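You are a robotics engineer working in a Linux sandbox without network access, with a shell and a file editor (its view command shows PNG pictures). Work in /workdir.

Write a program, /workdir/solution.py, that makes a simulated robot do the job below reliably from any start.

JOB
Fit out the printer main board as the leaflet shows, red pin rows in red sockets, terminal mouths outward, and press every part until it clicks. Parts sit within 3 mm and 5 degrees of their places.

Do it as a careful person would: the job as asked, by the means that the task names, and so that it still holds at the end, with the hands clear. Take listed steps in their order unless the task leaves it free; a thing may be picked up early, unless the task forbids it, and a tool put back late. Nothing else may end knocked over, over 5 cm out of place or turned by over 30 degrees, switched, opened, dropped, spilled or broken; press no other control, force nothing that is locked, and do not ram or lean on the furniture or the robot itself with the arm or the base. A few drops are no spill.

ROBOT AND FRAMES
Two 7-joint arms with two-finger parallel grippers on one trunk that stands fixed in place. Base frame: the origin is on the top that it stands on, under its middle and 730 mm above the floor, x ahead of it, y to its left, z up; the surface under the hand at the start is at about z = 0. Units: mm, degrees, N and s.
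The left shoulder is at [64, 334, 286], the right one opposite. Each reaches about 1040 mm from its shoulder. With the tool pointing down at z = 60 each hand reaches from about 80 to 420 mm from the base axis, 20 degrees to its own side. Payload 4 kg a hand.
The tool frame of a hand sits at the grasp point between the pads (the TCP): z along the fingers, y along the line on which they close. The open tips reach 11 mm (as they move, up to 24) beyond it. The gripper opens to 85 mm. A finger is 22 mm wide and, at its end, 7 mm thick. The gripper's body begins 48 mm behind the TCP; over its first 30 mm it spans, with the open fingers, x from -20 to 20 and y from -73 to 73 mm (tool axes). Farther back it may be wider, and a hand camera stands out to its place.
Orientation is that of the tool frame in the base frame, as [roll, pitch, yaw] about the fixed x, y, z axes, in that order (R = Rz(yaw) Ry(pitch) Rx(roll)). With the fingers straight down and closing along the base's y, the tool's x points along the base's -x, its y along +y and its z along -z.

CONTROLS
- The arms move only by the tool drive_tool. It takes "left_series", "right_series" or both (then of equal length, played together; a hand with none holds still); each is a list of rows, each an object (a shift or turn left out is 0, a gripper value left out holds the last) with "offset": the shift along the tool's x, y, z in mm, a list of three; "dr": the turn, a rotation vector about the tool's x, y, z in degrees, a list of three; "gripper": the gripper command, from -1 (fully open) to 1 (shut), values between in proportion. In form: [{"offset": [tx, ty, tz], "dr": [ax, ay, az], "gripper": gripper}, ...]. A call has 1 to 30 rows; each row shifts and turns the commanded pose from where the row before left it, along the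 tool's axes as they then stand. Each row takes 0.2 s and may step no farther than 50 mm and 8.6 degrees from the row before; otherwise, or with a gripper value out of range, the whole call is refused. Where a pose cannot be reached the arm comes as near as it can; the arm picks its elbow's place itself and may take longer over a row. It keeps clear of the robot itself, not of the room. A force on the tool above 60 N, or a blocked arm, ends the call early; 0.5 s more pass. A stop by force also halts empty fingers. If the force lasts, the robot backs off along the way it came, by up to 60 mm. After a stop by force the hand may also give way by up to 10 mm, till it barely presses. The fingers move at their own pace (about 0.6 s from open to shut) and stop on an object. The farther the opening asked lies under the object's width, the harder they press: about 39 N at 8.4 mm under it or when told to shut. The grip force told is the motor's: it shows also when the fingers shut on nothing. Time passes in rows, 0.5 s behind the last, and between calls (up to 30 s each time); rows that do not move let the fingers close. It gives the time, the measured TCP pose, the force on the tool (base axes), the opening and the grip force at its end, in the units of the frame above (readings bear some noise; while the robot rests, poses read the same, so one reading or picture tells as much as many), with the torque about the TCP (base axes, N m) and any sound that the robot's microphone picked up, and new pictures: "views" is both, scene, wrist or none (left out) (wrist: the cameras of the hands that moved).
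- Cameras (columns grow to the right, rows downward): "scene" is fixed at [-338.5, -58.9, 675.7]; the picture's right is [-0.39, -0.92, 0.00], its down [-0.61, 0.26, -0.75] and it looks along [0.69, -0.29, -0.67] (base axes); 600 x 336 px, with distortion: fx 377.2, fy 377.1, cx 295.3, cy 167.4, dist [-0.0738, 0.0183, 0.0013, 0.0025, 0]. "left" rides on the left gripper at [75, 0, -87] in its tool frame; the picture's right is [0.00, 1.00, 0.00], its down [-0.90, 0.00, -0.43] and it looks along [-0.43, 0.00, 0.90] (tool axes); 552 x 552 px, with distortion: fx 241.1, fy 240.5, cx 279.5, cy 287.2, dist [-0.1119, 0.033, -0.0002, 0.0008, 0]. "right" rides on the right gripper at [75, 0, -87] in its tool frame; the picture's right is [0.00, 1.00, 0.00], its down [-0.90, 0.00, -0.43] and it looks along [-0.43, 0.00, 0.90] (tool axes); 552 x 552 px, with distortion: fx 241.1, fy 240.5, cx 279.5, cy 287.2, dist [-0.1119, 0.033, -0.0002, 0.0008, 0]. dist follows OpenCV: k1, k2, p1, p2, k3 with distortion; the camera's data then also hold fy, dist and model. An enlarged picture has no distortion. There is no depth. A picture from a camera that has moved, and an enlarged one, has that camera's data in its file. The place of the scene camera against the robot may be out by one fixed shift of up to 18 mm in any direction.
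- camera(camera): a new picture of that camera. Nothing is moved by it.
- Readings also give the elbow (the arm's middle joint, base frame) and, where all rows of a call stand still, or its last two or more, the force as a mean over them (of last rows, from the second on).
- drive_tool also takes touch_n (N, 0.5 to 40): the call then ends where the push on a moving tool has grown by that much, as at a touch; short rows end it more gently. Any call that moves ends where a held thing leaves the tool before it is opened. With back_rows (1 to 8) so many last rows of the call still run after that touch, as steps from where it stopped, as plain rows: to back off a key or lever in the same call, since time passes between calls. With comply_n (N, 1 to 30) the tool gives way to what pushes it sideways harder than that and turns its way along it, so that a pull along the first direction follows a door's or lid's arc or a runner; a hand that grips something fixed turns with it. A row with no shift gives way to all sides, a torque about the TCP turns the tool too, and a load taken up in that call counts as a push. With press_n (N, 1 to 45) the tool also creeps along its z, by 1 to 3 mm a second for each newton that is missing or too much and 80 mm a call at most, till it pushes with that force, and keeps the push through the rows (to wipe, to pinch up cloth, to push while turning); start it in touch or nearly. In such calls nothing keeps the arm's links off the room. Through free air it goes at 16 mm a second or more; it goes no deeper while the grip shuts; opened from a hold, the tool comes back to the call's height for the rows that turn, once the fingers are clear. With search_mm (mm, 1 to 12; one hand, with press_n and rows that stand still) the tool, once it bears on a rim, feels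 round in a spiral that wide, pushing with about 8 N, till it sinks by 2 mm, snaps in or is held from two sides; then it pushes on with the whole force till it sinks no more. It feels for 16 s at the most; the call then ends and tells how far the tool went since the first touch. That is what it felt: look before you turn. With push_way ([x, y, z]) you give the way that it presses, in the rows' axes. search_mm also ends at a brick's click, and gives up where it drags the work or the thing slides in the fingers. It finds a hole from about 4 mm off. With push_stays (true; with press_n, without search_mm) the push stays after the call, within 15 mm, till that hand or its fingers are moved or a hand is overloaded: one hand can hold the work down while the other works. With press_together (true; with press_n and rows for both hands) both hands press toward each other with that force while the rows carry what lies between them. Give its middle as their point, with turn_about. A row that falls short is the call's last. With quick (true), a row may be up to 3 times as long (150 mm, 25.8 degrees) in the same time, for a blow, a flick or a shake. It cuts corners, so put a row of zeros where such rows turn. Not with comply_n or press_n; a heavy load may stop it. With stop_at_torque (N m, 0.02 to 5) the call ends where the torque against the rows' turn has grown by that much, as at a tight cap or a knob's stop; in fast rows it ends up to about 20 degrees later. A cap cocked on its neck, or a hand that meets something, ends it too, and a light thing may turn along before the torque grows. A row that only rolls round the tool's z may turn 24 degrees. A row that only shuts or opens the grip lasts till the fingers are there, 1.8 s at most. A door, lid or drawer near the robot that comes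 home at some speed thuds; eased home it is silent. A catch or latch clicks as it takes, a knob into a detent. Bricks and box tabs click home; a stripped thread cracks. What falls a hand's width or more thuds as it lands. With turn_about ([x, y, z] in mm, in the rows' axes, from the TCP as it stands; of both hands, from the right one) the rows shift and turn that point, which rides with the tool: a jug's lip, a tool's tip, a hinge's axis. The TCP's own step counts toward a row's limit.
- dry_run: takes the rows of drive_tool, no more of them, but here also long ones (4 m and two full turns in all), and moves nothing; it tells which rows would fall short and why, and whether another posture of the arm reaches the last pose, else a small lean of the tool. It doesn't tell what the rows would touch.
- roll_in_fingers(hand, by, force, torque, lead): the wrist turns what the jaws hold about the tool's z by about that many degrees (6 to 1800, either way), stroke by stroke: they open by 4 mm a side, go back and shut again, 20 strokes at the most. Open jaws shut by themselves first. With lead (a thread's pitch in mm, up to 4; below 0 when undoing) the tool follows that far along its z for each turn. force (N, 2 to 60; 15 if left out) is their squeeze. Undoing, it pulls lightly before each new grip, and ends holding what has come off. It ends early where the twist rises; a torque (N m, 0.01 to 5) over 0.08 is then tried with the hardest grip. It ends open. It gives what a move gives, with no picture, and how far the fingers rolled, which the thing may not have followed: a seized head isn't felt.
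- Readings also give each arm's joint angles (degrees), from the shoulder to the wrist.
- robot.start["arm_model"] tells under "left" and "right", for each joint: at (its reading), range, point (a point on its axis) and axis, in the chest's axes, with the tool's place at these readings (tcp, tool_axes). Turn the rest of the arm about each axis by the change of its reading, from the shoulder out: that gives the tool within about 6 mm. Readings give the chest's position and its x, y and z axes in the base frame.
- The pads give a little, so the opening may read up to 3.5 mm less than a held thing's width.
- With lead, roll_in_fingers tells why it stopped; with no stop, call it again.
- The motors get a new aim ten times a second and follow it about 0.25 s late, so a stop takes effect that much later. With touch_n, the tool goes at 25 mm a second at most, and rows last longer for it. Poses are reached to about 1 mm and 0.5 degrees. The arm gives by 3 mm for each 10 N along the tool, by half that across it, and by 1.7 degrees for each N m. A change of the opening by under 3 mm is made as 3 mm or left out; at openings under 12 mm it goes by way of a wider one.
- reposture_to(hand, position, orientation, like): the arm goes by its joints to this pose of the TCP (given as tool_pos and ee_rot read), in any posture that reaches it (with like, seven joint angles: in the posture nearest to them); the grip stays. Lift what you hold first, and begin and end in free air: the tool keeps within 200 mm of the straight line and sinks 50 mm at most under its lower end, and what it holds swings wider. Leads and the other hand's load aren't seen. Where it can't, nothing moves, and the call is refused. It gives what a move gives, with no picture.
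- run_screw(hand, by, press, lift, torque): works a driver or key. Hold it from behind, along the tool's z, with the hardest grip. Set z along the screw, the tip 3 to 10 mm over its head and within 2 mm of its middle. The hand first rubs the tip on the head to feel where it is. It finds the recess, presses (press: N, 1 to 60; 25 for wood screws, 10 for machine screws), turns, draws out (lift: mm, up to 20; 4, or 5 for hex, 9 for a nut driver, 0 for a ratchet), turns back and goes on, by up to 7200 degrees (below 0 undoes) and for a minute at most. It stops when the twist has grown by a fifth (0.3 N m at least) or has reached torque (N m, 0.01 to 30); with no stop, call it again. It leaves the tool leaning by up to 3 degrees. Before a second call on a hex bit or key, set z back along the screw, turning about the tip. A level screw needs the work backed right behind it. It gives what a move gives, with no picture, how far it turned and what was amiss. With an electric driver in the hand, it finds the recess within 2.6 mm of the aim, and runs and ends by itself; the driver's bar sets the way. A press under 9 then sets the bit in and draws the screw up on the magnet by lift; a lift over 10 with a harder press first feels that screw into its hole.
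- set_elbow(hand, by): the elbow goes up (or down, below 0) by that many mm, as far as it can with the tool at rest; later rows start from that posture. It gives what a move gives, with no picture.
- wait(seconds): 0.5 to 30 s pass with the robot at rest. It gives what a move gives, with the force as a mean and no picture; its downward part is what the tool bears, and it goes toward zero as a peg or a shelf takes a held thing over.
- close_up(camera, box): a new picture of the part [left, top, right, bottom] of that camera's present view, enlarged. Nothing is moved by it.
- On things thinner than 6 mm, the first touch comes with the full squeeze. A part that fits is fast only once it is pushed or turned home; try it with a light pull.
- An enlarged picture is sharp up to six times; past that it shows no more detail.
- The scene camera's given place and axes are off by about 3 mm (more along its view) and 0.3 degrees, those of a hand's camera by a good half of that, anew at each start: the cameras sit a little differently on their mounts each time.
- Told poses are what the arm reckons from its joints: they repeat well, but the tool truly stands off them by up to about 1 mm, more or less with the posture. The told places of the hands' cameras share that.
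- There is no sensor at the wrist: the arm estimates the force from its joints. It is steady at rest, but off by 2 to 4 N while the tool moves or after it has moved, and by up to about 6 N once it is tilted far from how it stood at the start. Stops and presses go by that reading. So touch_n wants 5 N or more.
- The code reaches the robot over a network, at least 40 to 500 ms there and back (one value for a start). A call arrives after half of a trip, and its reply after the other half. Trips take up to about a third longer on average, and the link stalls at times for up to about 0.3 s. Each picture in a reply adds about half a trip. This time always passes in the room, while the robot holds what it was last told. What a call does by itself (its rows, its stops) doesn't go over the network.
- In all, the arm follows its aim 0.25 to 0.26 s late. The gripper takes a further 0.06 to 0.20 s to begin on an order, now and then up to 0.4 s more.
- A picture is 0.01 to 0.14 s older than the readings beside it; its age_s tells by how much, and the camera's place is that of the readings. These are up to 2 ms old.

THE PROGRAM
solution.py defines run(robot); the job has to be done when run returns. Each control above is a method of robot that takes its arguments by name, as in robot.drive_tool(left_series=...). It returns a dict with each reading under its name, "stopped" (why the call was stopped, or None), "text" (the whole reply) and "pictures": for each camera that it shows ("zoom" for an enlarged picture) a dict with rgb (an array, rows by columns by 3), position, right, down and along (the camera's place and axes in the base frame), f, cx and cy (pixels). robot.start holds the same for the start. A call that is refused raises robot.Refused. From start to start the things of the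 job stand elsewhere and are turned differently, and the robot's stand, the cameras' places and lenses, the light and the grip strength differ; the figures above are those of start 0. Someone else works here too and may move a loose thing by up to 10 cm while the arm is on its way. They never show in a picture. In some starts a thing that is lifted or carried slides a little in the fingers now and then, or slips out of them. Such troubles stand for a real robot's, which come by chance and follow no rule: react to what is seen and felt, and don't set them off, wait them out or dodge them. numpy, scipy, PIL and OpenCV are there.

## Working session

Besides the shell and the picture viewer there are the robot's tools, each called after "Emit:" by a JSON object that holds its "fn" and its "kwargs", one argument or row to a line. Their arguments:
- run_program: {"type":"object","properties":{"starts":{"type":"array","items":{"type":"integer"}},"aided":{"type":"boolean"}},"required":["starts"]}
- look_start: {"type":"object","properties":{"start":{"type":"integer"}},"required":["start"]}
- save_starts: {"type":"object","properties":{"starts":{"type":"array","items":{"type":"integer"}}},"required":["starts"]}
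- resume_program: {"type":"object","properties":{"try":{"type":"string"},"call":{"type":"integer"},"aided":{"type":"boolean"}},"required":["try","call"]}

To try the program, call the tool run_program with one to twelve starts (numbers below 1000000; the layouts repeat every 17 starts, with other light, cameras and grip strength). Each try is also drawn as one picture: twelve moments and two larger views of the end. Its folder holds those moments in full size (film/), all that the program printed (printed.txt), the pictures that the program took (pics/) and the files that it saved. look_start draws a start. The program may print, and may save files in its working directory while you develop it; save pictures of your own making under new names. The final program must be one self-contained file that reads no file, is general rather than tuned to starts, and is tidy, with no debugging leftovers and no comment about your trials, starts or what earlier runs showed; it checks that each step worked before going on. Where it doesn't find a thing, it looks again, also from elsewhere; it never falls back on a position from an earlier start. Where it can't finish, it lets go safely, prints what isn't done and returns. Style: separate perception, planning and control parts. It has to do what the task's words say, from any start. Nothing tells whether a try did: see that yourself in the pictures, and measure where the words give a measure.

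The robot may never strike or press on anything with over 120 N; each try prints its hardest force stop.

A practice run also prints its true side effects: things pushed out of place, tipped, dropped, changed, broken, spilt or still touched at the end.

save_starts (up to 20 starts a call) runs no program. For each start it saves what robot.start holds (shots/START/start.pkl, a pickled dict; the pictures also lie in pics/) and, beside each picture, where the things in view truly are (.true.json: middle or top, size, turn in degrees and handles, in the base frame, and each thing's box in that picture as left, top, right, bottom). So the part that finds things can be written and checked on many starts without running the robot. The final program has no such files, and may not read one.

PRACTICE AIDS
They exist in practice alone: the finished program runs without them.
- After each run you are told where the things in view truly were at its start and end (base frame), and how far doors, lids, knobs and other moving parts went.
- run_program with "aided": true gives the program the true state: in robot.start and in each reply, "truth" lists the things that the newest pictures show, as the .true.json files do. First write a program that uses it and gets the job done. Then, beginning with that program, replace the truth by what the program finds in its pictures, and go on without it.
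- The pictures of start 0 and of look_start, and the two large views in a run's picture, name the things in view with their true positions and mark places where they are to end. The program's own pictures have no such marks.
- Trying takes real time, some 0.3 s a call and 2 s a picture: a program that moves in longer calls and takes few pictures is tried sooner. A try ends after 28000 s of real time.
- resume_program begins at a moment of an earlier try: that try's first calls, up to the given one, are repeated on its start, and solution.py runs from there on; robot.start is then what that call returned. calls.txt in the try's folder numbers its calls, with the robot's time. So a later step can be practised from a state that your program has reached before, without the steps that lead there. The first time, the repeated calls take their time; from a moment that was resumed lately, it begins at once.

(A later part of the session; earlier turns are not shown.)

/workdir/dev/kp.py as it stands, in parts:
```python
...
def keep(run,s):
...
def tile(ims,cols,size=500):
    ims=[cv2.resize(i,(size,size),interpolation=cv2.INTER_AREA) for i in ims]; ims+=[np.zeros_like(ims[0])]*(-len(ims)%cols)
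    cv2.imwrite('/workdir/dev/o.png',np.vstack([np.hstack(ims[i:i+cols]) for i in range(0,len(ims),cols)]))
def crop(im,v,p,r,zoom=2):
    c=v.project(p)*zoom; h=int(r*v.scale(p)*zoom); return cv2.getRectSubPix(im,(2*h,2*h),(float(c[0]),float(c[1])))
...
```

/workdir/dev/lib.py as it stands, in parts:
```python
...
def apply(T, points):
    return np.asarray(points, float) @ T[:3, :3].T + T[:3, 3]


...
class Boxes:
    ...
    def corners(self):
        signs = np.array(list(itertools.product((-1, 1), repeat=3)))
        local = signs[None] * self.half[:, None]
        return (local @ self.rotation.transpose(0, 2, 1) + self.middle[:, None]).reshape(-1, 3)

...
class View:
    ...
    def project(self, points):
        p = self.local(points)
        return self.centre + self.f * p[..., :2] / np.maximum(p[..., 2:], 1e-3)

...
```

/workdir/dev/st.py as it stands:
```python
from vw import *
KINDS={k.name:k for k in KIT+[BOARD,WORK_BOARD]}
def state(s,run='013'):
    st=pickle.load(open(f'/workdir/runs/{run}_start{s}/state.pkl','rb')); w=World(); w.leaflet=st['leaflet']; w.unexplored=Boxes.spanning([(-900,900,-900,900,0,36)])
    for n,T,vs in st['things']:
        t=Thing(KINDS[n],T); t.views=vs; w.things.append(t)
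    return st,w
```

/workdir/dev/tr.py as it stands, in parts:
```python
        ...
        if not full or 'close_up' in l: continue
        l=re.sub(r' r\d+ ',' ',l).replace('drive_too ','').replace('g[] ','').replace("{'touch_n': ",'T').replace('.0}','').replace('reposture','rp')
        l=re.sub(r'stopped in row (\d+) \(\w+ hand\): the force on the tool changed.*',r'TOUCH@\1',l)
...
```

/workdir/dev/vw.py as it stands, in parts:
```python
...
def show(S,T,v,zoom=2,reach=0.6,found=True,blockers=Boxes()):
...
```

```bash
cd /workdir && cat dev/tr.py; for s in 11 15 4 2; do echo "== $s"; grep -A22 "PLAN.*DRAG" runs/021_start$s/trace.txt | grep -v "reposture\|times; it\|close_up" | awk '/PLAN/{n=0} n++<9' | cut -c1-230 | sed 's/drive_too/dt/' | head -42; done
```

```text
"""compact trace: tr.py run start [from to] [-a]"""
import sys,re,glob
a=[x for x in sys.argv[1:] if not x.startswith('-')]; f=glob.glob(f'/workdir/runs/*{a[0]}_start{a[1]}/trace.txt')[-1]
lo,hi=(int(a[2]),int(a[3])) if len(a)>2 else (0,99999); n=0; full='-a' in sys.argv; brief='-b' in sys.argv
for l in open(f):
    m=re.match(r'(\d+) t',l)
    if m: n=int(m[1])
    if not lo<=n<=hi or 'times; it has' in l or l.startswith("    {'stopped in"): continue
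    l=re.sub(r' +',' ',l.rstrip()).replace('[ ','[').replace(' ]',']')
    if m:
        if not full or 'close_up' in l: continue
        l=re.sub(r' r\d+ ',' ',l).replace('drive_too ','').replace('g[] ','').replace("{'touch_n': ",'T').replace('.0}','').replace('reposture','rp')
        l=re.sub(r'stopped in row (\d+) \(\w+ hand\): the force on the tool changed.*',r'TOUCH@\1',l)
    else:
        if brief and not re.search('PLAN|SETBACK|SEAT|FAIL|heard|Error',l): continue
        l=('%d'%n)+l.replace('# ','').replace('track ','').replace('stepper ','').replace('main ','').replace(', ',' ').replace('step ','')
    print(l[:200])
== 11
  # PLAN yellow fuse yellow fuse t87 l DRAG 25mm 0deg w0 s84 -18>-18 [ 423 -153] c40.0 [ 416. -124.    2.] 4s
4 t9.6 r26 dt l 1 rows [0 0 0] g[1.0]  -> p[279.8 -10.1 361.4] F[ 1.6 -1.4  0.5] gap 0.0 
  # track yellow fuse m 0.93 s 0.67  step [-0.34, 0.35, -0.75] [0.2, -0.2, 0.8] err [-0.61 -0.78 -0.2 ] tilt 86/87 pre [-0.53  0.04  0.17] tilt 87/87
8 t25.1 r72 dt l 1 rows [0.08 0.56 0.34] g[] {'touch_n': 9.0} -> p[ 202.2 -378.8   81.4] F[-0.7 -0.9  2. ] gap 0.0 
9 t28.0 r82 dt l 11 rows [14.17  0.21 41.65] g[] {'touch_n': 9.0} -> p[ 202.6 -379.4   37. ] F[-1.1 -2.1  4.1] gap 0.0 
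10 t31.4 r93 dt l 12 rows [ 3.87  0.06 11.36] g[] {'touch_n': 6.0} -> p[ 202.7 -379.4   31.5] F[-1.6 -1.5  3.5] gap 0.0 stopped in row 12 (left hand): the force on the tool changed by as much as was asked; the commanded pos
    {'stopped in row 12 (left hand)': "the force on the tool changed by as much as was asked; the commanded pose now lies on the row's line, as far along as the tool got"}
11 t34.1 r103 dt l 10 rows [-23.28   3.45   7.75] g[] {'press_n': 7.0, 'push_way': [0.30901699437494745, -1.2246467991473532e-16, 0.9510565162951536]} -> p[ 183.9 -394.6   31. ] F[2.1 1.1 7.2] gap 0.0 
12 t36.1 r108 dt l 7 rows [-15.62   0.   -48.07] g[]  -> p[ 183.1 -393.8   77.9] F[-0.6 -1.2  0.3] gap 0.0 
  # PLAN yellow fuse yellow fuse t87 l DRAG 3mm 0deg w0 s85 -18>-18 [ 421 -150] c39.4 [ 414. -149.    2.] 6s
  # track yellow fuse m 0.97 s 0.71  step [0.07, 0.16, -0.04] [-0.6, -0.2, 0.3] err [ 0.05 -1.09 -0.37] tilt 88/87 pre [-0.   -1.07 -0.11] tilt 87/87
16 t44.7 r141 dt l 1 rows [ 0.28 -0.35  0.13] g[] {'touch_n': 9.0} -> p[ 183.7 -393.3   82.2] F[-0.2 -1.4  0.9] gap 0.0 
17 t47.5 r148 dt l 11 rows [13.85 -0.41 41.76] g[] {'touch_n': 9.0} -> p[ 184.  -394.    36.9] F[-1.2 -0.4  3.1] gap 0.0 
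18 t50.7 r157 dt l 12 rows [ 3.78 -0.11 11.39] g[] {'touch_n': 6.0} -> p[ 184.  -394.9   31.6] F[-0.3 -0.4  4.6] gap 0.0 stopped in row 12 (left hand): the force on the tool changed by as much as was asked; the commanded po
    {'stopped in row 12 (left hand)': "the force on the tool changed by as much as was asked; the commanded pose now lies on the row's line, as far along as the tool got"}
19 t51.7 r161 dt l 2 rows [ 1.64 -2.06 -0.56] g[] {'press_n': 7.0, 'push_way': [0.30901699437494745, -1.2246467991473532e-16, 0.9510565162951536]} -> p[ 184.4 -392.2   31.2] F[-0.6 -2.5  5.6] gap 0.0 
20 t53.8 r166 dt l 7 rows [-15.59   0.   -47.97] g[]  -> p[ 184.7 -391.1   80.8] F[-1.4 -0.5 -0.2] gap 0.0 
  # track yellow fuse m 0.98 s 0.70  step [-0.12, 0.04, -0.58] [-0.6, -0.1, -0.2] err [-0.39 -0.7  -0.29] tilt 88/87 pre [-0.48 -0.12 -0.11] tilt 87/87
  # PLAN yellow fuse yellow fuse t88 l DRAG 3mm 0deg w0 s85 -18>-18 [ 425 -149] c39.4 [ 413. -146.    2.] 7s
  # track yellow fuse m 0.98 s 0.72  step [-0.48, 0.2, 0.3] [-0.1, -0.0, 0.4] err [-0.95 -0.6  -0.5 ] tilt 88/87 pre [-0.39 -0.7  -0.29] tilt 88/87
24 t63.1 r202 dt l 1 rows [-0.13 -0.36  0.25] g[] {'touch_n': 9.0} -> p[ 183.8 -390.9   81.1] F[-0.9 -0.9  0.9] gap 0.0 
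25 t66.2 r208 dt l 11 rows [13.93 -0.06 41.74] g[] {'touch_n': 9.0} -> p[ 183.6 -391.3   37. ] F[-0.6 -1.4  2.9] gap 0.0 
26 t69.1 r215 dt l 12 rows [ 3.8  -0.02 11.38] g[] {'touch_n': 6.0} -> p[ 184.1 -391.8   31.7] F[-1.  -1.2  4.9] gap 0.0 stopped in row 11 (left hand): the force on the tool changed by as much as was asked; the commanded po
    {'stopped in row 11 (left hand)': "the force on the tool changed by as much as was asked; the commanded pose now lies on the row's line, as far along as the tool got"}
27 t70.2 r220 dt l 2 rows [ 2.02  2.71 -0.67] g[] {'press_n': 7.0, 'push_way': [0.30901699437494745, -1.2246467991473532e-16, 0.9510565162951536]} -> p[ 187.  -393.2   31.4] F[-2.4 -0.9  4.7] gap 0.0 
28 t72.3 r225 dt l 7 rows [-15.46   0.   -47.58] g[]  -> p[ 187.2 -392.9   80.5] F[-2.1  1.3  0.6] gap 0.0 
  # track yellow fuse m 0.98 s 0.66  step [-0.45, 0.09, -1.84] [0.2, -0.0, -0.4] err [-0.29 -0.6  -0.42] tilt 88/87 pre [-0.57  1.28 -0.29] tilt 88/87
  # PLAN yellow fuse yellow fuse t88 l DRAG 3mm 0deg w0 s85 -18>-18 [ 425 -153] c39.5 [ 417. -146.    2.] 7s
  # track yellow fuse m 0.98 s 0.68  step [-0.23, 0.08, -0.3] [-0.5, -0.4, 0.4] err [-0.45 -0.98 -0.58] tilt 88/87 pre [-0.29 -0.6  -0.42] tilt 88/87
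32 t81.7 r257 dt l 1 rows [-0.03  0.    0.24] g[] {'touch_n': 9.0} -> p[ 187.7 -394.4   81.4] F[-1.5  0.1  1.3] gap 0.0 
33 t84.6 r265 dt l 11 rows [13.94 -0.33 41.73] g[] {'touch_n': 9.0} -> p[ 187.7 -395.1   37.6] F[-2.1 -1.4  1.4] gap 0.0 
34 t87.5 r272 dt l 13 rows [ 3.8  -0.09 11.38] g[] {'touch_n': 6.0} -> p[ 187.7 -395.3   31.4] F[0.  0.1 3.6] gap 0.0 stopped in row 11 (left hand): the force on the tool changed by as much as was asked; the commanded pose 
    {'stopped in row 11 (left hand)': "the force on the tool changed by as much as was asked; the commanded pose now lies on the row's line, as far along as the tool got"}
35 t88.6 r276 dt l 2 rows [-2.69 -0.58  0.89] g[] {'press_n': 7.0, 'push_way': [0.30901699437494745, -1.2246467991473532e-16, 0.9510565162951536]} -> p[ 185.1 -396.1   31.2] F[1.3 0.1 6.7] gap 0.0 
36 t90.7 r283 dt l 7 rows [-15.51   0.   -47.74] g[]  -> p[ 185.  -395.7   78.9] F[-1.7 -0.2 -0.2] gap 0.0 
  # track yellow fuse m 0.98 s 0.71  step [0.25, 0.26, 0.54] [-0.1, 0.2, 0.8] err [-0.06 -1.01 -0.67] tilt 88/87 pre [-0.11 -1.63 -0.42] tilt 88/87
  # PLAN yellow fuse yellow fuse t88 l DRAG 3mm 0deg w0 s85 -18>-18 [ 425 -149] c39.5 [ 416. -149.    1.] 9s
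  # track yellow fuse m 0.98 s 0.70  step [-0.3, 0.17, -0.11] [-0.0, -0.0, 0.2] err [-0.31 -1.22 -0.85] tilt 88/87 pre [-0.06 -1.01 -0.67] tilt 88/87
40 t102.1 r319 dt l 1 rows [-0.14  0.09  0.21] g[] {'touch_n': 9.0} -> p[ 184.9 -394.9   81. ] F[-1.7  0.1  1. ] gap 0.0 
41 t104.9 r326 dt l 11 rows [13.71 -0.01 41.81] g[] {'touch_n': 9.0} -> p[ 184.1 -395.4   37.1] F[-1.  -1.1  4. ] gap 0.0 
42 t107.9 r335 dt l 12 rows [ 3.74 -0.   11.4 ] g[] {'touch_n': 6.0} -> p[ 184.1 -396.    31.3] F[-2.2 -0.1  5.9] gap 0.0 stopped in row 11 (left hand): the force on the tool changed by as much as was asked; the commanded p
    {'stopped in row 11 (left hand)': "the force on the tool changed by as much as was asked; the commanded pose now lies on the row's line, as far along as the tool got"}
== 15
  # PLAN red fuse red fuse t87 l DRAG 12mm 30deg w0 s87 -0>-0 [436 117] c45.5 [444. 124.   2.] 2s
4 t8.6 r21 dt l 1 rows [0 0 0] g[1.0]  -> p[289.  -20.3 335. ] F[0.1 1.6 0.7] gap 0.0 
  # track red fuse m 0.98 s 0.76  step [-0.09, 0.08, -0.26] [0.3, 0.3, -0.2] err [ 0.76 -0.65  0.18] tilt 87/87 pre [ 0.63 -0.43  0.17] tilt 87/87
8 t16.5 r44 dt l 1 rows [-0.12 -0.08  0.19] g[] {'touch_n': 9.0} -> p[ 399.7 -221.4   79.7] F[-0.3  2.1  0. ] gap 0.0 
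9 t19.5 r51 dt l 11 rows [-0.07  0.28 44.  ] g[] {'touch_n': 9.0} -> p[ 399.8 -221.7   34.7] F[0.1 2.  1.8] gap 0.0 
10 t22.7 r60 dt l 12 rows [-0.02  0.08 12.  ] g[] {'touch_n': 6.0} -> p[ 400.9 -223.4   30.7] F[-1.   1.4  1.6] gap 0.0 stopped in row 12 (left hand): the force on the tool changed by as much as was asked; the commanded pos
    {'stopped in row 12 (left hand)': "the force on the tool changed by as much as was asked; the commanded pose now lies on the row's line, as far along as the tool got"}
11 t24.6 r74 dt l 6 rows [-3.84 11.83 -0.05] g[] {'press_n': 7.0, 'push_way': [-0.0, -1.224646799147353e-16, 0.9999999999999999]} -> p[ 395.2 -213.5   29.9] F[ 1.4 -2.5  6.6] gap 0.0 
12 t26.8 r83 dt l 7 rows [  0.     0.   -49.01] g[]  -> p[ 393.9 -210.8   73.9] F[-0.5  1.7 -0.9] gap 0.0 
  # PLAN red fuse red fuse t87 l DRAG 2mm 30deg w0 s87 -0>-0 [441 111] c44.4 [441. 121.   2.] 3s
  # track red fuse m 0.95 s 0.72  step [0.25, -0.11, 0.24] [-0.5, -0.1, 0.3] err [ 0.59 -0.28  0.17] tilt 87/87 pre [ 0.86 -0.49  0.19] tilt 87/87
16 t33.6 r108 dt l 1 rows [-0.04  0.06 -0.05] g[] {'touch_n': 9.0} -> p[ 397.3 -220.4   80.3] F[-1.1  0.5 -0.9] gap 0.0 
17 t36.6 r115 dt l 11 rows [ 0.13 -0.41 44.  ] g[] {'touch_n': 9.0} -> p[ 397.3 -220.5   35.7] F[-1.6  0.8  1.3] gap 0.0 
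18 t39.9 r129 dt l 13 rows [ 0.04 -0.11 12.  ] g[] {'touch_n': 6.0} -> p[ 397.2 -220.9   30.1] F[-0.9  1.6  1.6] gap 0.0 stopped in row 12 (left hand): the force on the tool changed by as much as was asked; the commanded po
    {'stopped in row 12 (left hand)': "the force on the tool changed by as much as was asked; the commanded pose now lies on the row's line, as far along as the tool got"}
19 t41.6 r139 dt l 5 rows [-0.5   1.35  0.01] g[] {'press_n': 7.0, 'push_way': [-0.0, -1.224646799147353e-16, 0.9999999999999999]} -> p[ 397.  -220.6   29.9] F[-0.4  0.9  6.6] gap 0.0 
20 t43.8 r146 dt l 7 rows [  0.     0.   -49.65] g[]  -> p[ 396.3 -219.1   75.6] F[-0.9  1.4 -0.6] gap 0.0 
  # track red fuse m 0.97 s 0.73  step [-8.89, 0.13, 0.11] [0.5, 22.9, 1.1] err [-0.01 -0.43  0.19] tilt 87/87 pre [-4.58  2.18  0.19] tilt 87/87
  # PLAN red fuse red fuse t87 l DRAG 3mm 40deg w0 s87 -0>-0 [438 111] c44.1 [443. 121.   2.] 3s
  # track red fuse m 0.96 s 0.73  step [0.34, -0.19, 0.24] [-0.8, -0.4, -0.4] err [-0.28 -0.19  0.15] tilt 87/87 pre [-0.01 -0.43  0.19] tilt 87/87
24 t51.0 r169 dt l 1 rows [ 0.22  0.28 -0.04] g[] {'touch_n': 9.0} -> p[ 399.3 -221.4   79.7] F[-1.8  1.9 -0.9] gap 0.0 
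25 t53.9 r176 dt l 11 rows [ 0.68 -0.08 43.99] g[] {'touch_n': 9.0} -> p[ 398.4 -222.    35.1] F[-1.   0.8  1.6] gap 0.0 
26 t56.9 r187 dt l 12 rows [ 0.18 -0.02 12.  ] g[] {'touch_n': 6.0} -> p[ 399.1 -222.3   30.2] F[-1.   2.1  2.3] gap 0.0 stopped in row 11 (left hand): the force on the tool changed by as much as was asked; the commanded po
    {'stopped in row 11 (left hand)': "the force on the tool changed by as much as was asked; the commanded pose now lies on the row's line, as far along as the tool got"}
27 t59.0 r201 dt l 7 rows [-1.04  2.71  0.02] g[] {'press_n': 7.0, 'push_way': [-0.0, -1.224646799147353e-16, 0.9999999999999999]} -> p[ 398.4 -220.4   30.1] F[-1.5  0.7  7.3] gap 0.0 
28 t61.2 r208 dt l 7 rows [  0.    0.  -49.6] g[]  -> p[ 397.2 -219.1   75.2] F[-0.3  1.7 -1.6] gap 0.0 
  # track red fuse m 0.97 s 0.73  step [-8.5, 0.07, 1.43] [0.8, 23.1, 0.3] err [ 0.23 -1.17  0.14] tilt 88/87 pre [-3.88  1.38  0.19] tilt 87/87
  # PLAN red fuse red fuse t88 l DRAG 3mm 20deg w0 s88 -0>-0 [438 110] c43.8 [442. 122.   2.] 2s
  # track red fuse m 0.97 s 0.83  step [0.34, -0.0, 0.48] [-0.1, -0.1, -0.5] err [ 0.06 -0.62  0.16] tilt 88/87 pre [ 0.23 -1.17  0.14] tilt 88/87
32 t68.0 r229 dt l 1 rows [-0.32  0.65 -0.03] g[] {'touch_n': 9.0} -> p[ 399.3 -220.5   79.2] F[-0.6  0.4  1.4] gap 0.0 
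33 t70.9 r237 dt l 11 rows [ 0.15  0.38 44.  ] g[] {'touch_n': 9.0} -> p[ 399.9 -219.8   35. ] F[0.2 1.4 1.8] gap 0.0 
34 t74.0 r249 dt l 12 rows [ 0.04  0.1  12.  ] g[] {'touch_n': 6.0} -> p[ 400.4 -220.2   30.2] F[-0.6  2.3  3.2] gap 0.0 stopped in row 11 (left hand): the force on the tool changed by as much as was asked; the commanded po
    {'stopped in row 11 (left hand)': "the force on the tool changed by as much as was asked; the commanded pose now lies on the row's line, as far along as the tool got"}
35 t75.5 r257 dt l 4 rows [ 1.11  2.17 -0.01] g[] {'press_n': 7.0, 'push_way': [-0.0, -1.2246467991473527e-16, 0.9999999999999998]} -> p[ 398.7 -220.4   29.9] F[1.  2.5 6.3] gap 0.0 
36 t77.7 r264 dt l 7 rows [  0.    0.  -49.4] g[]  -> p[ 397.7 -219.4   76.3] F[-0.2  1.3 -0.8] gap 0.0 
  # track red fuse m 0.95 s 0.71  step [-7.94, -0.14, 0.92] [-0.4, 16.3, 0.6] err [ 0.34 -1.05  0.11] tilt 88/87 pre [-4.22  1.68  0.14] tilt 88/87
  # PLAN red fuse red fuse t88 l DRAG 3mm 20deg w0 s88 -0>-0 [438 110] c47.4 [442. 121.   2.] 3s
  # track red fuse m 0.97 s 0.80  step [0.21, -0.02, 0.39] [-0.1, 0.5, -0.2] err [ 0.2  -0.59  0.12] tilt 88/87 pre [ 0.34 -1.05  0.11] tilt 88/87
40 t84.6 r288 dt l 1 rows [-0.29  0.52 -0.01] g[] {'touch_n': 9.0} -> p[ 400.4 -221.4   79.2] F[-1.   0.4  1.6] gap 0.0 
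41 t87.6 r295 dt l 11 rows [ 0.08  0.16 44.  ] g[] {'touch_n': 9.0} -> p[ 400.4 -221.2   35.5] F[-0.9  0.5  1.6] gap 0.0 
42 t90.8 r304 dt l 12 rows [ 0.02  0.04 12.  ] g[] {'touch_n': 6.0} -> p[ 400.8 -221.5   30.1] F[0.3 2.7 1.7] gap 0.0 stopped in row 12 (left hand): the force on the tool changed by as much as was asked; the commanded pose 
    {'stopped in row 12 (left hand)': "the force on the tool changed by as much as was asked; the commanded pose now lies on the row's line, as far along as the tool got"}
== 4
  # PLAN red fuse red fuse t87 r DRAG 25mm 0deg w0 s87 -0>-0 [499 104] c39.5 [503.  71.  14.] 5s
2 t9.5 r27 dt r 1 rows [0 0 0] g[1.0]  -> p[ 403.1 -480.   351.3] F[0.  0.1 0.1] gap 0.0 
  # track red fuse m 0.97 s 0.76  step [0.31, 0.19, 0.39] [0.7, -0.5, 0.1] err [-0.24 -0.78  0.26] tilt 87/87 pre [-0.   -0.41  0.17] tilt 87/87
8 t35.0 r106 dt r 1 rows [-0.99 -0.43  0.16] g[] {'touch_n': 9.0} -> p[ 400.  -308.5   71.4] F[-0.7 -0.5 -0.5] gap 0.0 
9 t37.2 r113 dt r 7 rows [-0.28 -0.16 24.  ] g[] {'touch_n': 9.0} -> p[ 400.5 -308.2   47.6] F[-1.4 -0.3  0.5] gap 0.0 
10 t40.0 r122 dt r 12 rows [-0.14 -0.08 12.  ] g[] {'touch_n': 6.0} -> p[ 400.2 -308.    40.9] F[-2.2  1.3  1.8] gap 0.0 stopped in row 10 (right hand): the force on the tool changed by as much as was asked; the commanded p
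    {'stopped in row 10 (right hand)': "the force on the tool changed by as much as was asked; the commanded pose now lies on the row's line, as far along as the tool got"}
11 t43.0 r139 dt r 11 rows [24.85 -6.45  0.13] g[] {'press_n': 7.0, 'push_way': [-0.0, -1.2246467991473532e-16, 1.0]} -> p[ 414.3 -285.8   37.2] F[-0.1 -0.7  0.7] gap 0.0 
12 t44.6 r144 dt r 4 rows [  0.    0.  -30.8] g[]  -> p[ 413.6 -285.1   68.4] F[ 0.7  0.2 -0.1] gap 0.0 
  # PLAN red fuse red fuse t87 r DRAG 25mm 0deg w0 s87 -0>-0 [493  99] c43.5 [503.  70.  14.] 7s
  # track red fuse m 0.97 s 0.70  step [0.34, 0.15, 0.34] [0.5, -0.4, 0.4] err [-0.04 -1.02  0.26] tilt 87/87 pre [ 0.21 -0.65  0.17] tilt 87/87
26 t98.4 r307 dt r 1 rows [-0.37 -0.55 -0.01] g[] {'touch_n': 9.0} -> p[ 399.2 -307.2   71.6] F[1.  1.1 0.4] gap 0.0 
27 t100.5 r312 dt r 6 rows [ 0.04 -0.29 24.  ] g[] {'touch_n': 9.0} -> p[ 399.7 -307.2   47.4] F[-0.4 -2.2  1.7] gap 0.0 
28 t103.3 r322 dt r 12 rows [ 0.02 -0.14 12.  ] g[] {'touch_n': 6.0} -> p[ 399.1 -307.3   41.2] F[-1.3 -0.5  2.7] gap 0.0 stopped in row 10 (right hand): the force on the tool changed by as much as was asked; the commanded 
    {'stopped in row 10 (right hand)': "the force on the tool changed by as much as was asked; the commanded pose now lies on the row's line, as far along as the tool got"}
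29 t106.3 r338 dt r 11 rows [25.24 -1.78 -0.03] g[] {'press_n': 7.0, 'push_way': [-0.0, -1.2246467991473532e-16, 1.0]} -> p[ 404.  -281.5   39.4] F[-1.6  2.7  3.6] gap 0.0 
30 t107.9 r343 dt r 4 rows [  0.     0.   -30.51] g[]  -> p[ 403.7 -282.3   68.2] F[-0.7 -0.7 -2.1] gap 0.0 
  # track red fuse m 0.27 s 0.00 FAIL step [0.0, 0.0, 0.0] [0.0, 0.0, 0.0] err [ 5.55 25.97  0.17] tilt 87/87 pre [ 5.55 25.97  0.17] tilt 87/87
== 2
  # PLAN yellow fuse yellow fuse t87 l DRAG 25mm 0deg w0 s93 -18>-18 [ 431 -150] c42.0 [ 458. -134.    2.] 6s
4 t10.4 r27 dt l 1 rows [0 0 0] g[1.0]  -> p[290.3 -21.4 335.5] F[-0.3 -1.2 -0.4] gap 0.0 
  # track yellow fuse m 0.98 s 0.72  step [-1.21, 0.08, 0.65] [0.3, 0.1, 1.5] err [-1.15 -1.58  0.25] tilt 87/87 pre [-0.61 -0.34  0.17] tilt 87/87
8 t27.2 r69 dt l 1 rows [-1.57 -0.15  0.76] g[] {'touch_n': 9.0} -> p[ 230.  -425.7   82. ] F[ 0.2 -3.8  2.2] gap 0.0 
9 t30.1 r78 dt l 12 rows [12.49 -0.23 42.19] g[] {'touch_n': 9.0} -> p[ 230.2 -427.1   38.5] F[-0.9 -2.   0.6] gap 0.0 
10 t33.4 r89 dt l 12 rows [ 3.41 -0.06 11.51] g[] {'touch_n': 6.0} -> p[ 230.1 -427.5   31.1] F[-0.8 -2.   1.5] gap 0.0 stopped in row 12 (left hand): the force on the tool changed by as much as was asked; the commanded pos
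    {'stopped in row 12 (left hand)': "the force on the tool changed by as much as was asked; the commanded pose now lies on the row's line, as far along as the tool got"}
11 t36.0 r102 dt l 10 rows [ -9.9  -21.69   2.99] g[] {'press_n': 7.0, 'push_way': [0.30901699437494745, -1.2246467991473532e-16, 0.9510565162951536]} -> p[ 207.8 -426.2   30.9] F[ 1.4 -2.9  7. ] gap 0.0 
12 t37.9 r109 dt l 7 rows [-15.69   0.   -48.29] g[]  -> p[ 206.3 -424.1   76.2] F[-0.6 -3.2  1.1] gap 0.0 
  # PLAN yellow fuse yellow fuse t87 r w19 s38 50>-37 board c18.5 [ 440. -150.    2.] 2s
14 t42.1 r124 dt r 1 rows [0 0 0] g[0.41]  -> p[ 259.8 -660.3  339.9] F[-0.4  1.  -1.7] gap 24.8 
```

```bash
cd /workdir && cat dev/kp.py | head -30; python3 dev/tr.py 021 15 0 130 -b | cut -c1-150; python3 dev/tr.py 021 4 0 200 -b | cut -c1-150; python3 dev/tr.py 021 11 40 130 -b | cut -c1-150
```

```text
from st import *
KINDS['fuse stand']=STAND
def keep(run,s):
    f=open(glob.glob(f'/workdir/runs/*{run}_start{s}/keep.pkl')[-1],'rb'); out=[]
    def fat(v): v.rgb=cv2.imdecode(v.rgb,1); return v
    while True:
        try: x=list(pickle.load(f))
        except (EOFError,pickle.UnpicklingError): return out
        if x[1]=='track': fat(x[4])
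        if x[1]=='rec': [fat(v) for v in x[4]]
        out.append(x)
def planworld(x):
    w=World(); w.leaflet=x[4]; w.unexplored=Boxes.spanning([(-900,900,-900,900,0,36)])
    for n,T,seat in x[3]:
        t=Thing(KINDS[n],T); t.seat=None if seat is None else STEPS[seat]; w.things.append(t)
    return w,STEPS[x[2]]
def tile(ims,cols,size=500):
    ims=[cv2.resize(i,(size,size),interpolation=cv2.INTER_AREA) for i in ims]; ims+=[np.zeros_like(ims[0])]*(-len(ims)%cols)
    cv2.imwrite('/workdir/dev/o.png',np.vstack([np.hstack(ims[i:i+cols]) for i in range(0,len(ims),cols)]))
def crop(im,v,p,r,zoom=2):
    c=v.project(p)*zoom; h=int(r*v.scale(p)*zoom); return cv2.getRectSubPix(im,(2*h,2*h),(float(c[0]),float(c[1])))
if __name__=='__main__':
    # kp.py run start n[:kindprefix] ... 
    K=keep(sys.argv[1],sys.argv[2]); ims=[]
    for a in sys.argv[3:]:
        n,_,k=a.partition(':'); raw=k.endswith('!'); k=k.rstrip('!')
        for x in K:
            if x[0]!=int(n) or x[1]=='plan' or not x[2].startswith(k): continue
            kind=KINDS[x[2]]; pose=x[-3]
            for v in [x[4]] if x[1]=='track' else x[4]:
3 PLAN red fuse red fuse t87 l DRAG 12mm 30deg w0 s87 -0>-0 [436 117] c45.5 [444. 124. 2.] 2s
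13 PLAN red fuse red fuse t87 l DRAG 2mm 30deg w0 s87 -0>-0 [441 111] c44.4 [441. 121. 2.] 3s
21 SETBACK the red fuse did not come along with the finger tips
21 PLAN red fuse red fuse t87 l DRAG 3mm 40deg w0 s87 -0>-0 [438 111] c44.1 [443. 121. 2.] 3s
29 PLAN red fuse red fuse t88 l DRAG 3mm 20deg w0 s88 -0>-0 [438 110] c43.8 [442. 122. 2.] 2s
37 SETBACK the red fuse did not come along with the finger tips
37 PLAN red fuse red fuse t88 l DRAG 3mm 20deg w0 s88 -0>-0 [438 110] c47.4 [442. 121. 2.] 3s
45 SETBACK the red fuse did not come along with the finger tips
45 PLAN red fuse red fuse t87 l DRAG 3mm 20deg w0 s87 -0>-0 [443 110] c51.2 [441. 121. 2.] 3s
53 PLAN red fuse red fuse t88 l w19 s105 17>12 [477 -71] c30.9 [446. 120. 2.] 1s
70 PLAN red fuse red fuse t86 r w19 s23 64>-22 board c12.5 [481. -81. 14.] 2s
95 {'heard': 'snap'}
99 SEAT red fuse True
99 PLAN green terminal green terminal t90 r w24 s82 8>8 [571 -56] c19.3 [383. 99. 18.] 3s
107 SETBACK the right arm did not get to where it should
110 SETBACK the right arm did not get to where it should
116 PLAN green terminal green terminal t62 r w24 s30 32>-30 board c8.2 [463. 57. 21.] 1s
1 PLAN red fuse red fuse t87 r DRAG 25mm 0deg w0 s87 -0>-0 [499 104] c39.5 [503. 71. 14.] 5s
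13 red fuse m 0.23 s 0.08 FAIL [-2.71 -0.02 -1.62] [-0.2 16.5 0.6] err [15.27 22.18 0.09] tilt 86/87 pre [13.5 21.24 0.17] tilt 87/87
13 SETBACK the red fuse is not where it was
23 PLAN red fuse red fuse t87 r DRAG 25mm 0deg w0 s87 -0>-0 [493 99] c43.5 [503. 70. 14.] 7s
31 red fuse m 0.27 s 0.00 FAIL [0.0 0.0 0.0] [0.0 0.0 0.0] err [5.55 25.97 0.17] tilt 87/87 pre [5.55 25.97 0.17] tilt 87/87
31 SETBACK the red fuse is not where it was
41 PLAN red fuse red fuse t87 r ROUGH tl0 w26 s87 -0>-0 [555 6] c37.5 [503. 68. 14.] 1s
56 PLAN red fuse red fuse t87 r w19 s82 -4>2 [546 7] c25.1 [549. -0. 14.] 1s
72 PLAN red fuse red fuse t86 r w19 s23 63>-23 board c12.6 [550. -2. 14.] 1s
89 {'heard': 'snap'}
93 SEAT red fuse True
93 PLAN yellow fuse yellow fuse t87 r w19 s30 57>-30 stand c23.0 [466. 15. 14.] 2s
114 PLAN yellow fuse yellow fuse t0 l w5 s8 7>7 board c3.8 [525. 69. 22.] 0s
193 yellow fuse m 0.03 s 0.14 FAIL [-0.0 -1.36 2.8] [-2.7 -0.0 1.1] err [-15.32 -12.71 12.29] tilt 2/87 pre [-14.64 -12.07 9.51] tilt 0/87
193 SETBACK the yellow fuse did not stay in its seat
193 SETBACK the yellow fuse did not stay in its seat
45 PLAN yellow fuse yellow fuse t88 l DRAG 3mm 0deg w0 s85 -18>-18 [423 -152] c39.6 [415. -146. 1.] 5s
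53 PLAN yellow fuse yellow fuse t88 l DRAG 3mm 0deg w0 s86 -18>-18 [424 -149] c39.7 [414. -148. 1.] 6s
61 PLAN yellow fuse yellow fuse t88 l DRAG 3mm 0deg w0 s86 -18>-18 [423 -151] c39.8 [416. -145. 1.] 7s
69 PLAN yellow fuse yellow fuse t88 l DRAG 3mm 0deg w0 s86 -18>-18 [425 -148] c39.8 [415. -147. 1.] 7s
77 PLAN yellow fuse yellow fuse t88 l DRAG 3mm 0deg w0 s86 -18>-18 [424 -152] c39.9 [416. -145. 0.] 8s
85 SETBACK the yellow fuse did not come along with the finger tips
85 PLAN yellow fuse yellow fuse t88 l DRAG 3mm 0deg w0 s86 -18>-18 [426 -148] c44.2 [416. -147. 0.] 7s
93 PLAN yellow fuse yellow fuse t88 l DRAG 3mm 0deg w0 s86 -18>-18 [424 -151] c44.0 [417. -145. 0.] 6s
101 SETBACK the yellow fuse did not come along with the finger tips
101 PLAN yellow fuse yellow fuse t88 l DRAG 3mm 0deg w0 s87 -18>-18 [426 -148] c48.0 [416. -147. 0.] 7s
109 PLAN yellow fuse yellow fuse t88 l DRAG 3mm 0deg w0 s86 -18>-18 [429 -147] c48.1 [419. -147. 0.] 8s
117 PLAN yellow fuse yellow fuse t88 l DRAG 3mm 0deg w0 s87 -18>-18 [427 -150] c48.0 [420. -144. 0.] 5s
125 PLAN yellow fuse yellow fuse t88 l DRAG 3mm 0deg w0 s86 -18>-18 [428 -147] c47.9 [418. -146. 0.] 5s
```

```bash
cd /workdir/dev && OMP_NUM_THREADS=1 python3 - <<'E'
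from kp import *
ims=[]
for s,ns in ((15,(7,13,21,29,45,53)),(4,(7,13))):
    for x in keep('021',s):
        if x[1]=='track' and x[0] in ns: 
            v=x[4]; im=np.ascontiguousarray(v.rgb[...,::-1]); cv2.putText(im,'%d/%d'%(s,x[0]),(10,40),0,1.3,(255,255,255),3); ims.append(im)
tile(ims,4,330)
E
python3 tr.py 021 4 114 200 -a | cut -c1-165
```

```text
114 fuse stand m 0.44 s 0.52 [0.01 -0.03 0.01] [0.0 0.0 0.0]
114 yellow fuse m 1.00 s 0.75 [0.12 -0.02 -0.24] [-0.5 0.1 -0.1] err [1.08 -0.04 -0.37] tilt 1/0 pre [1.23 -0.09 -0.12] tilt 0/0
114 PLAN yellow fuse yellow fuse t0 l w5 s8 7>7 board c3.8 [525. 69. 22.] 0s
115 t315.7 l 1 rows [0 0 0] g[0.73] -> p[250.1 150.2 349.9] F[-0.6 -0.4 0.5] gap 11.2
116 t320.6 rp r -> p[393. -414.8 159.5] F[-1.2 -1.5 0.2] gap 25.9
117 t332.9 rp r -> p[259. -659.5 339.5] F[-2.2 1.3 -2.1] gap 25.9
118 t335.1 rp l -> p[302.1 137. 313.9] F[0.3 0.3 0.2] gap 11.2
119 t338.5 rp l -> p[292.1 32. 282.9] F[-0.8 -0.1 -0.3] gap 11.2
120 t342.8 rp l -> p[418.3 -320.2 80.8] F[0.6 0.6 0.] gap 11.2
121 yellow fuse m 0.85 s 0.50 [-0.05 -1.07 0.06] [-0.6 0.4 0.7] err [1.92 0.6 -0.07] tilt 1/0 pre [1.23 -0.09 -0.12] tilt 0/0
122 t344.5 l 1 rows [-0.36 -0.18 -0.27] T9 -> p[418.5 -319.1 80.7] F[0.9 0.2 -0.8] gap 11.2
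123 t346.9 l 8 rows [-4.14 0.29 29.71] T9 -> p[418.5 -319.3 50.4] F[0.5 0.2 -0.3] gap 11.2
124 t348.2 l 1 rows [0 0 0] g[1.0] -> p[418.6 -319.6 51.4] F[0.1 0.5 0.2] gap 5.6
125 t349.8 l 4 rows [4.14 -0.29 -29.68] -> p[418.1 -319. 81.3] F[0.2 -0.5 -1.1] gap 5.6
126 t355.0 rp l -> p[339. -295.7 120.9] F[0.2 0.2 -1.1] gap 5.6
127 t360.2 rp l -> p[259.8 -271. 120.2] F[0.3 0.1 -1.4] gap 5.6
128 t361.4 rp l -> p[260.1 -270.7 93.3] F[-0.9 0. 0.] gap 5.6
129 yellow fuse m 0.42 s 0.38 [0.97 -0.37 0.23] [-1.8 0.2 -1.5] err [0.71 -0.57 0.56] tilt 2/3 pre [0.05 0.2 0.33] tilt 0/3
129 board m 0.69 s 0.44 [-0.3 1.23 -0.26] [0.4 0.2 0.2] err [1.47 0.36 0.47] tilt 0/0 pre [0.87 -0.51 0.73] tilt 0/0
130 t363.3 l 1 rows [1.73 0.06 0.71] T9 -> p[259.3 -269.7 92.6] F[-0.3 -0.2 0.1] gap 5.6
131 t364.7 l 3 rows [-1.45 -0.45 11.3] T9 -> p[258.9 -269.1 80.6] F[0.3 -0.9 1.5] gap 5.6
132 t369.1 l 26 rows [-3.25 -1.01 25.37] T6 -> p[258.9 -268.8 68.8] F[0.6 0.8 1.2] gap 5.6 TOUCH@18
133 t370.5 l 3 rows [-0.63 -0.2 4.96] -> p[258.9 -268.9 68.8] F[-0.1 3.4 8.5] gap 5.6
134 t371.9 l 3 rows [-0.06 0.14 5.04] -> p[259. -269. 68.7] F[-0.9 4.6 15.3] gap 5.6
135 t373.3 l 3 rows [0.28 0.21 5.09] -> p[258.9 -269.2 68.7] F[-0.7 5.1 21.7] gap 5.6
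136 t374.5 l 2 rows [0.53 0.39 3.54] -> p[258.7 -269.4 68.5] F[-1.6 5.6 25.7] gap 5.6
137 t375.8 l 2 rows [0.95 0.37 2.25] -> p[258.6 -269.6 68.5] F[-0.6 5. 28.3] gap 5.6
138 t376.7 l 1 rows [0.74 0.46 1.63] -> p[258.6 -269.5 68.4] F[0.1 3.2 29.8] gap 5.6
139 t379.1 l 8 rows [-1.67 -1.54 -22.09] -> p[258.5 -268.8 68.7] F[-0.2 0.3 1.4] gap 5.6
140 t380.8 l 4 rows [3.13 0.97 -24.44] -> p[258.6 -269.1 93.2] F[-0.5 -1. -1.2] gap 5.6
141 yellow fuse m 0.43 s 0.32 [1.01 -0.05 0.22] [-0.8 0.5 -1.5] err [1.36 0.12 0.01] tilt 1/6 pre [0.54 0.84 -0.22] tilt 2/6
141 board m 0.71 s 0.43 [0.39 0.01 -0.1] [-0.0 0.1 -0.0] err [1.78 0.08 0.37] tilt 0/0 pre [1.47 0.36 0.47] tilt 0/0
142 t382.7 l 1 rows [-0.48 0.44 0.33] T9 -> p[259. -268.2 92.4] F[-1. 0.6 -0.5] gap 5.6
143 t384.1 l 3 rows [-1.42 -0.23 11.31] T9 -> p[259. -269. 81.8] F[-0.1 0.4 0.5] gap 5.6
144 t388.6 l 26 rows [-3.18 -0.51 25.4] T6 -> p[258.9 -268.6 68.4] F[0.4 1. 0.8] gap 5.6 TOUCH@18
145 t390.0 l 3 rows [-0.62 -0.1 4.96] -> p[259. -268.7 68.4] F[-0.6 3.9 8.1] gap 5.6
146 t391.4 l 3 rows [0.06 0.24 5.05] -> p[259. -268.7 68.4] F[-1.2 4.7 14.8] gap 5.6
147 t392.8 l 3 rows [0.3 0.27 5.08] -> p[258.9 -268.7 68.4] F[-1.3 6. 21.5] gap 5.6
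148 t394.2 l 3 rows [0.6 0.49 4.62] -> p[258.9 -268.8 68.3] F[-0.9 6.2 26.7] gap 5.6
149 t395.5 l 2 rows [0.78 0.63 2.89] -> p[258.9 -269. 68.3] F[-1.3 5.9 30.4] gap 5.6
150 t396.5 l 1 rows [0.95 0.53 1.67] -> p[258.9 -268.9 68.3] F[-0.2 2.9 31.8] gap 5.6
151 t397.6 l 1 rows [0.24 0.18 1.55] -> p[259. -268.9 68.2] F[0.6 2.1 33.] gap 5.6
152 t400.2 l 9 rows [-1.78 -1.99 -25.55] -> p[258.7 -267.5 68.5] F[0.9 0.4 1.2] gap 5.6
153 t401.8 l 4 rows [3.09 0.5 -24.69] -> p[258.5 -267.4 93.] F[-0.2 0.1 0.1] gap 5.6
154 yellow fuse m 0.45 s 0.28 [1.05 0.03 0.24] [-1.0 0.3 -0.5] err [1.23 0.17 -0.07] tilt 0/5 pre [0.31 0.81 -0.32] tilt 1/5
154 board m 0.71 s 0.45 [0.78 -0.22 -0.11] [-0.1 -0.1 0.0] err [1.15 0.42 0.25] tilt 0/0 pre [0.78 1.08 0.37] tilt 0/0
155 t403.7 l 1 rows [-0.37 -0.76 0.41] T9 -> p[258.5 -268.7 92.6] F[-0.5 0. 0.] gap 5.6
156 t405.1 l 3 rows [-1.42 -0.27 11.31] T9 -> p[258.6 -268.5 80.4] F[0.1 0.3 1.1] gap 5.6
157 t409.7 l 26 rows [-3.19 -0.6 25.39] T6 -> p[258.5 -268.1 68.6] F[0.3 0.4 0.3] gap 5.6 TOUCH@19
158 t411.2 l 3 rows [-0.62 -0.12 4.96] -> p[258.5 -268.2 68.5] F[-0.7 3.3 7.7] gap 5.6
159 t412.6 l 3 rows [0.06 0.21 5.05] -> p[258.4 -268.2 68.5] F[-1.5 5.1 14.4] gap 5.6
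160 t414.0 l 3 rows [0.52 0.38 5.11] -> p[258.3 -268.1 68.5] F[-1.2 5.2 20.4] gap 5.6
161 t415.4 l 3 rows [0.48 0.44 5.11] -> p[258.2 -268.3 68.4] F[-1.4 6. 26.7] gap 5.6
162 t416.9 l 3 rows [0.81 0.57 3.91] -> p[258.1 -268.5 68.3] F[-0.9 4.2 31.5] gap 5.6
163 t418.1 l 2 rows [0.6 0.38 2.27] -> p[258. -268.6 68.2] F[-1.4 4.1 34.] gap 5.6
164 t419.1 l 1 rows [0.75 0.29 1.61] -> p[258.1 -268.5 67.8] F[-0.2 3.7 34.9] gap 5.6
165 t420.1 l 1 rows [0.47 0.43 1.58] -> p[258.3 -268.3 67.6] F[-0.3 2.7 36.2] gap 5.6
166 t422.9 l 10 rows [-1.95 -1.96 -28.44] -> p[258.1 -267.2 67.7] F[1. -1.6 1.5] gap 5.6
167 t424.5 l 4 rows [3.17 0.6 -25.27] -> p[257.4 -265.8 91.8] F[0. 0.3 -1.] gap 5.6
168 yellow fuse m 0.52 s 0.26 [1.26 0.14 0.08] [-0.8 0.0 -0.7] err [1.41 -0.42 -0.62] tilt 0/5 pre [0.33 0.3 -0.72] tilt 1/5
168 board m 0.70 s 0.44 [0.44 -0.53 0.02] [0.0 0.0 0.0] err [1.07 0.72 0.27] tilt 0/0 pre [1.15 1.42 0.25] tilt 0/0
169 t426.6 l 1 rows [-3.46 -1.19 0.] T9 -> p[259.7 -269.9 92.2] F[-0.4 0.8 0.7] gap 5.6
170 t428.0 l 3 rows [-1.49 -0.22 11.3] T9 -> p[259.6 -269.7 80.3] F[-0.3 -0.7 0.5] gap 5.6
171 t432.3 l 26 rows [-3.34 -0.5 25.38] T6 -> p[259.3 -269. 67.7] F[0.4 1. 1.2] gap 5.6 TOUCH@17
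172 t433.7 l 3 rows [-0.65 -0.1 4.96] -> p[259.3 -269.1 67.6] F[-0.6 3.9 8.5] gap 5.6
173 t435.2 l 3 rows [0.03 0.23 5.05] -> p[259.3 -269.2 67.6] F[-1.7 5.6 15.4] gap 5.6
174 t436.6 l 3 rows [0.52 0.33 5.12] -> p[259.2 -269.3 67.6] F[-1.8 7. 22.3] gap 5.6
175 t438.0 l 3 rows [0.78 0.56 5.16] -> p[258.8 -269.5 67.3] F[-1.2 7.3 28.3] gap 5.6
176 t439.4 l 3 rows [0.83 0.73 4.39] -> p[258.9 -269.5 67.3] F[-0.4 4.7 33.] gap 5.6
177 t440.7 l 2 rows [0.43 0.44 2.75] -> p[259.1 -269.6 66.8] F[-1.6 5.3 36.6] gap 5.6
178 t441.8 l 1 rows [0.9 0.35 1.64] -> p[259.1 -269.7 66.7] F[-0.7 4.7 37.] gap 5.6
179 t442.8 l 1 rows [0.63 0.41 1.6] -> p[259.1 -269.6 66.6] F[-0.2 4. 39.] gap 5.6
180 t445.6 l 10 rows [-1.69 -2.12 -29.31] -> p[259. -268.1 66.7] F[1.8 0.5 2.9] gap 5.6
181 t447.1 l 3 rows [-0.65 -0.1 4.96] -> p[258.8 -267.8 66.7] F[0.5 2.3 8.7] gap 5.6
182 t448.5 l 3 rows [-0.11 -0.01 5.03] -> p[258.7 -267.8 66.6] F[0.5 4.5 16.1] gap 5.6
183 t449.9 l 3 rows [0.27 0.37 5.09] -> p[258.7 -267.8 66.6] F[-0.2 5.5 22.6] gap 5.6
184 t451.3 l 3 rows [0.57 0.42 5.13] -> p[258.5 -267.8 66.5] F[-0.3 6.2 29.] gap 5.6
185 t452.7 l 3 rows [0.71 0.52 5.15] -> p[258.1 -268. 66.6] F[0.2 5.9 35.7] gap 5.6
186 t454.1 l 3 rows [0.64 0.56 4.56] -> p[258.7 -267.9 65.2] F[-1.3 6.3 40.5] gap 5.6
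187 t455.4 l 2 rows [1.18 0.39 3.02] -> p[258.8 -267.9 64.9] F[0.4 5.1 42.8] gap 5.6
188 t456.6 l 2 rows [0.77 0.5 2.19] -> p[258.8 -268. 64.5] F[0.8 3.7 44.7] gap 5.2
189 t457.6 l 1 rows [0.53 0.33 1.59] -> p[258.9 -267.9 64.2] F[0.4 3.2 46.] gap 5.2
190 t460.8 l 12 rows [-2.88 -1.96 -34.13] -> p[258.1 -266. 64.3] F[1.2 -2.8 2.] gap 5.2
191 t462.6 l 1 rows [0 0 0] g[0.71] -> p[257.2 -266.1 63.4] F[-0.4 -0.4 0.5] gap 12.1
192 t464.2 l 4 rows [3.74 0.56 -28.49] -> p[257.4 -266.1 92.4] F[-0.5 -0.9 -1.4] gap 12.1
193 board m 0.69 s 0.44 [0.38 -0.69 0.03] [0.2 -0.0 -0.1] err [1.76 0.93 0.3] tilt 0/0 pre [2.07 1.72 0.27] tilt 0/0
193 yellow fuse m 0.03 s 0.14 FAIL [-0.0 -1.36 2.8] [-2.7 -0.0 1.1] err [-15.32 -12.71 12.29] tilt 2/87 pre [-14.64 -12.07 9.51] tilt 0/87
193 SETBACK the yellow fuse did not stay in its seat
193 SETBACK the yellow fuse did not stay in its seat
194 t468.6 rp l -> p[396.1 -227.8 214.2] F[-1.1 -0.5 -0.7] gap 12.1
196 t471.4 rp l -> p[380.6 -231.1 88.2] F[-0.8 -0.2 0.1] gap 12.1
198 t475.5 rp l -> p[246.9 -238. 114.7] F[0.9 0.2 -0.6] gap 12.1
199 rec yellow fuse 2 [376. 7. 16.] m 0.13 s 0.25 True err [-0.52 7.85 1.07] tilt 84/87
200 t478.5 rp l -> p[252. -259.4 85.5] F[0.6 0.8 0.] gap 12.1
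```

View /workdir/dev/o.png

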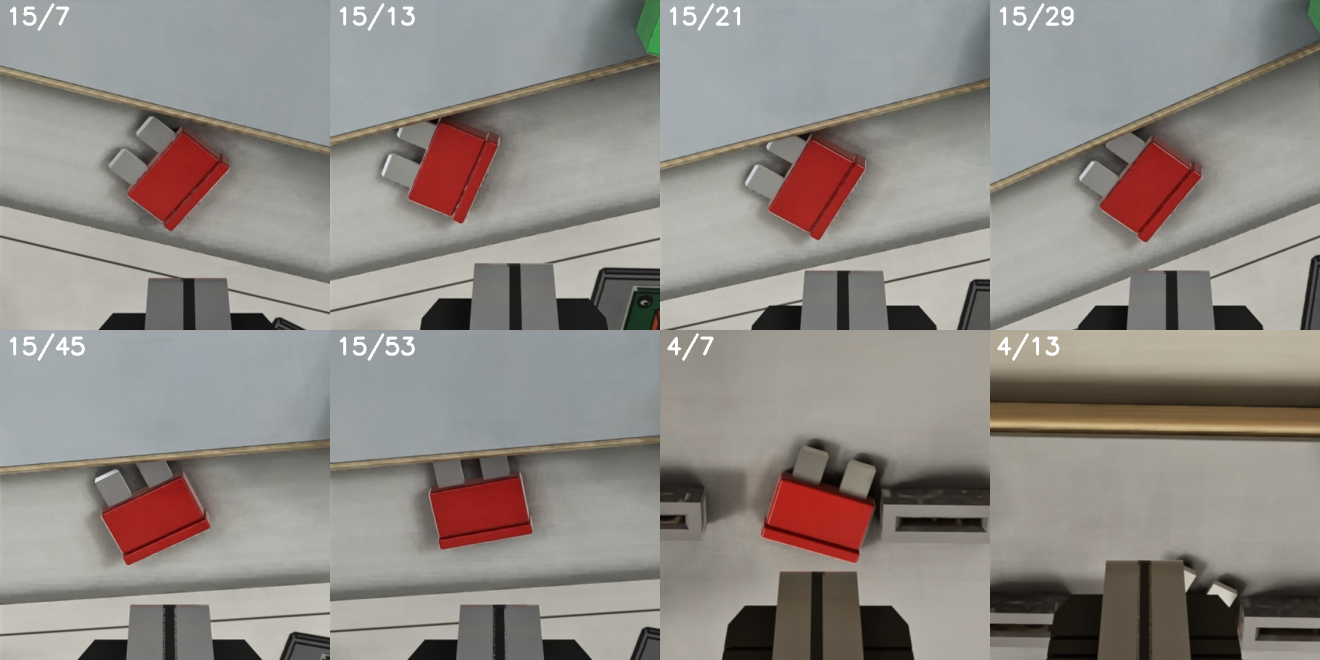

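```bash
cd /workdir/dev && OMP_NUM_THREADS=1 python3 - <<'E'
from kp import *
ims=[]
for s in (4,0,6,14,16,2):
    K=keep('021',s); n=0
    for i,x in enumerate(K):
        if x[1]=='track' and x[2]=='yellow fuse' and x[4].opening<7 and n<(3 if s==4 else 1):
            v=x[4]; im=show(YELLOW_FUSE.shape,x[-3],v,3) if 0 else cv2.resize(v.rgb[...,::-1],None,fx=3,fy=3,interpolation=cv2.INTER_CUBIC)
            for B,col in ((YELLOW_FUSE.shape.boxes.at(x[-3]),(255,0,255)),):
                for p in v.project(B.corners()): cv2.circle(im,(int(p[0]*3+1),int(p[1]*3+1)),2,col,-1)
            im=crop(im,v,apply(x[-3],(0,0,8)),17,3); im=cv2.resize(im,(400,400)); cv2.putText(im,'%d/%d m%.2f s%.2f'%(s,x[0],x[-2],x[-1]),(10,25),0,0.7,(255,255,255),2); ims.append(im); n+=1
tile(ims,4,340)
E
for s in 0 6 14 16 2; do echo == $s; awk '/PLAN yellow.* w5 /{p=1} /SEAT yellow/{p=0} p' ../runs/021_start$s/trace.txt | grep "PLAN\|track\|heard\|touch_n': 6" | cut -c1-170 | sed 's/drive_too//; s/stopped.*//'; done
```

```text
== 0
== 6
== 14
== 16
== 2
```

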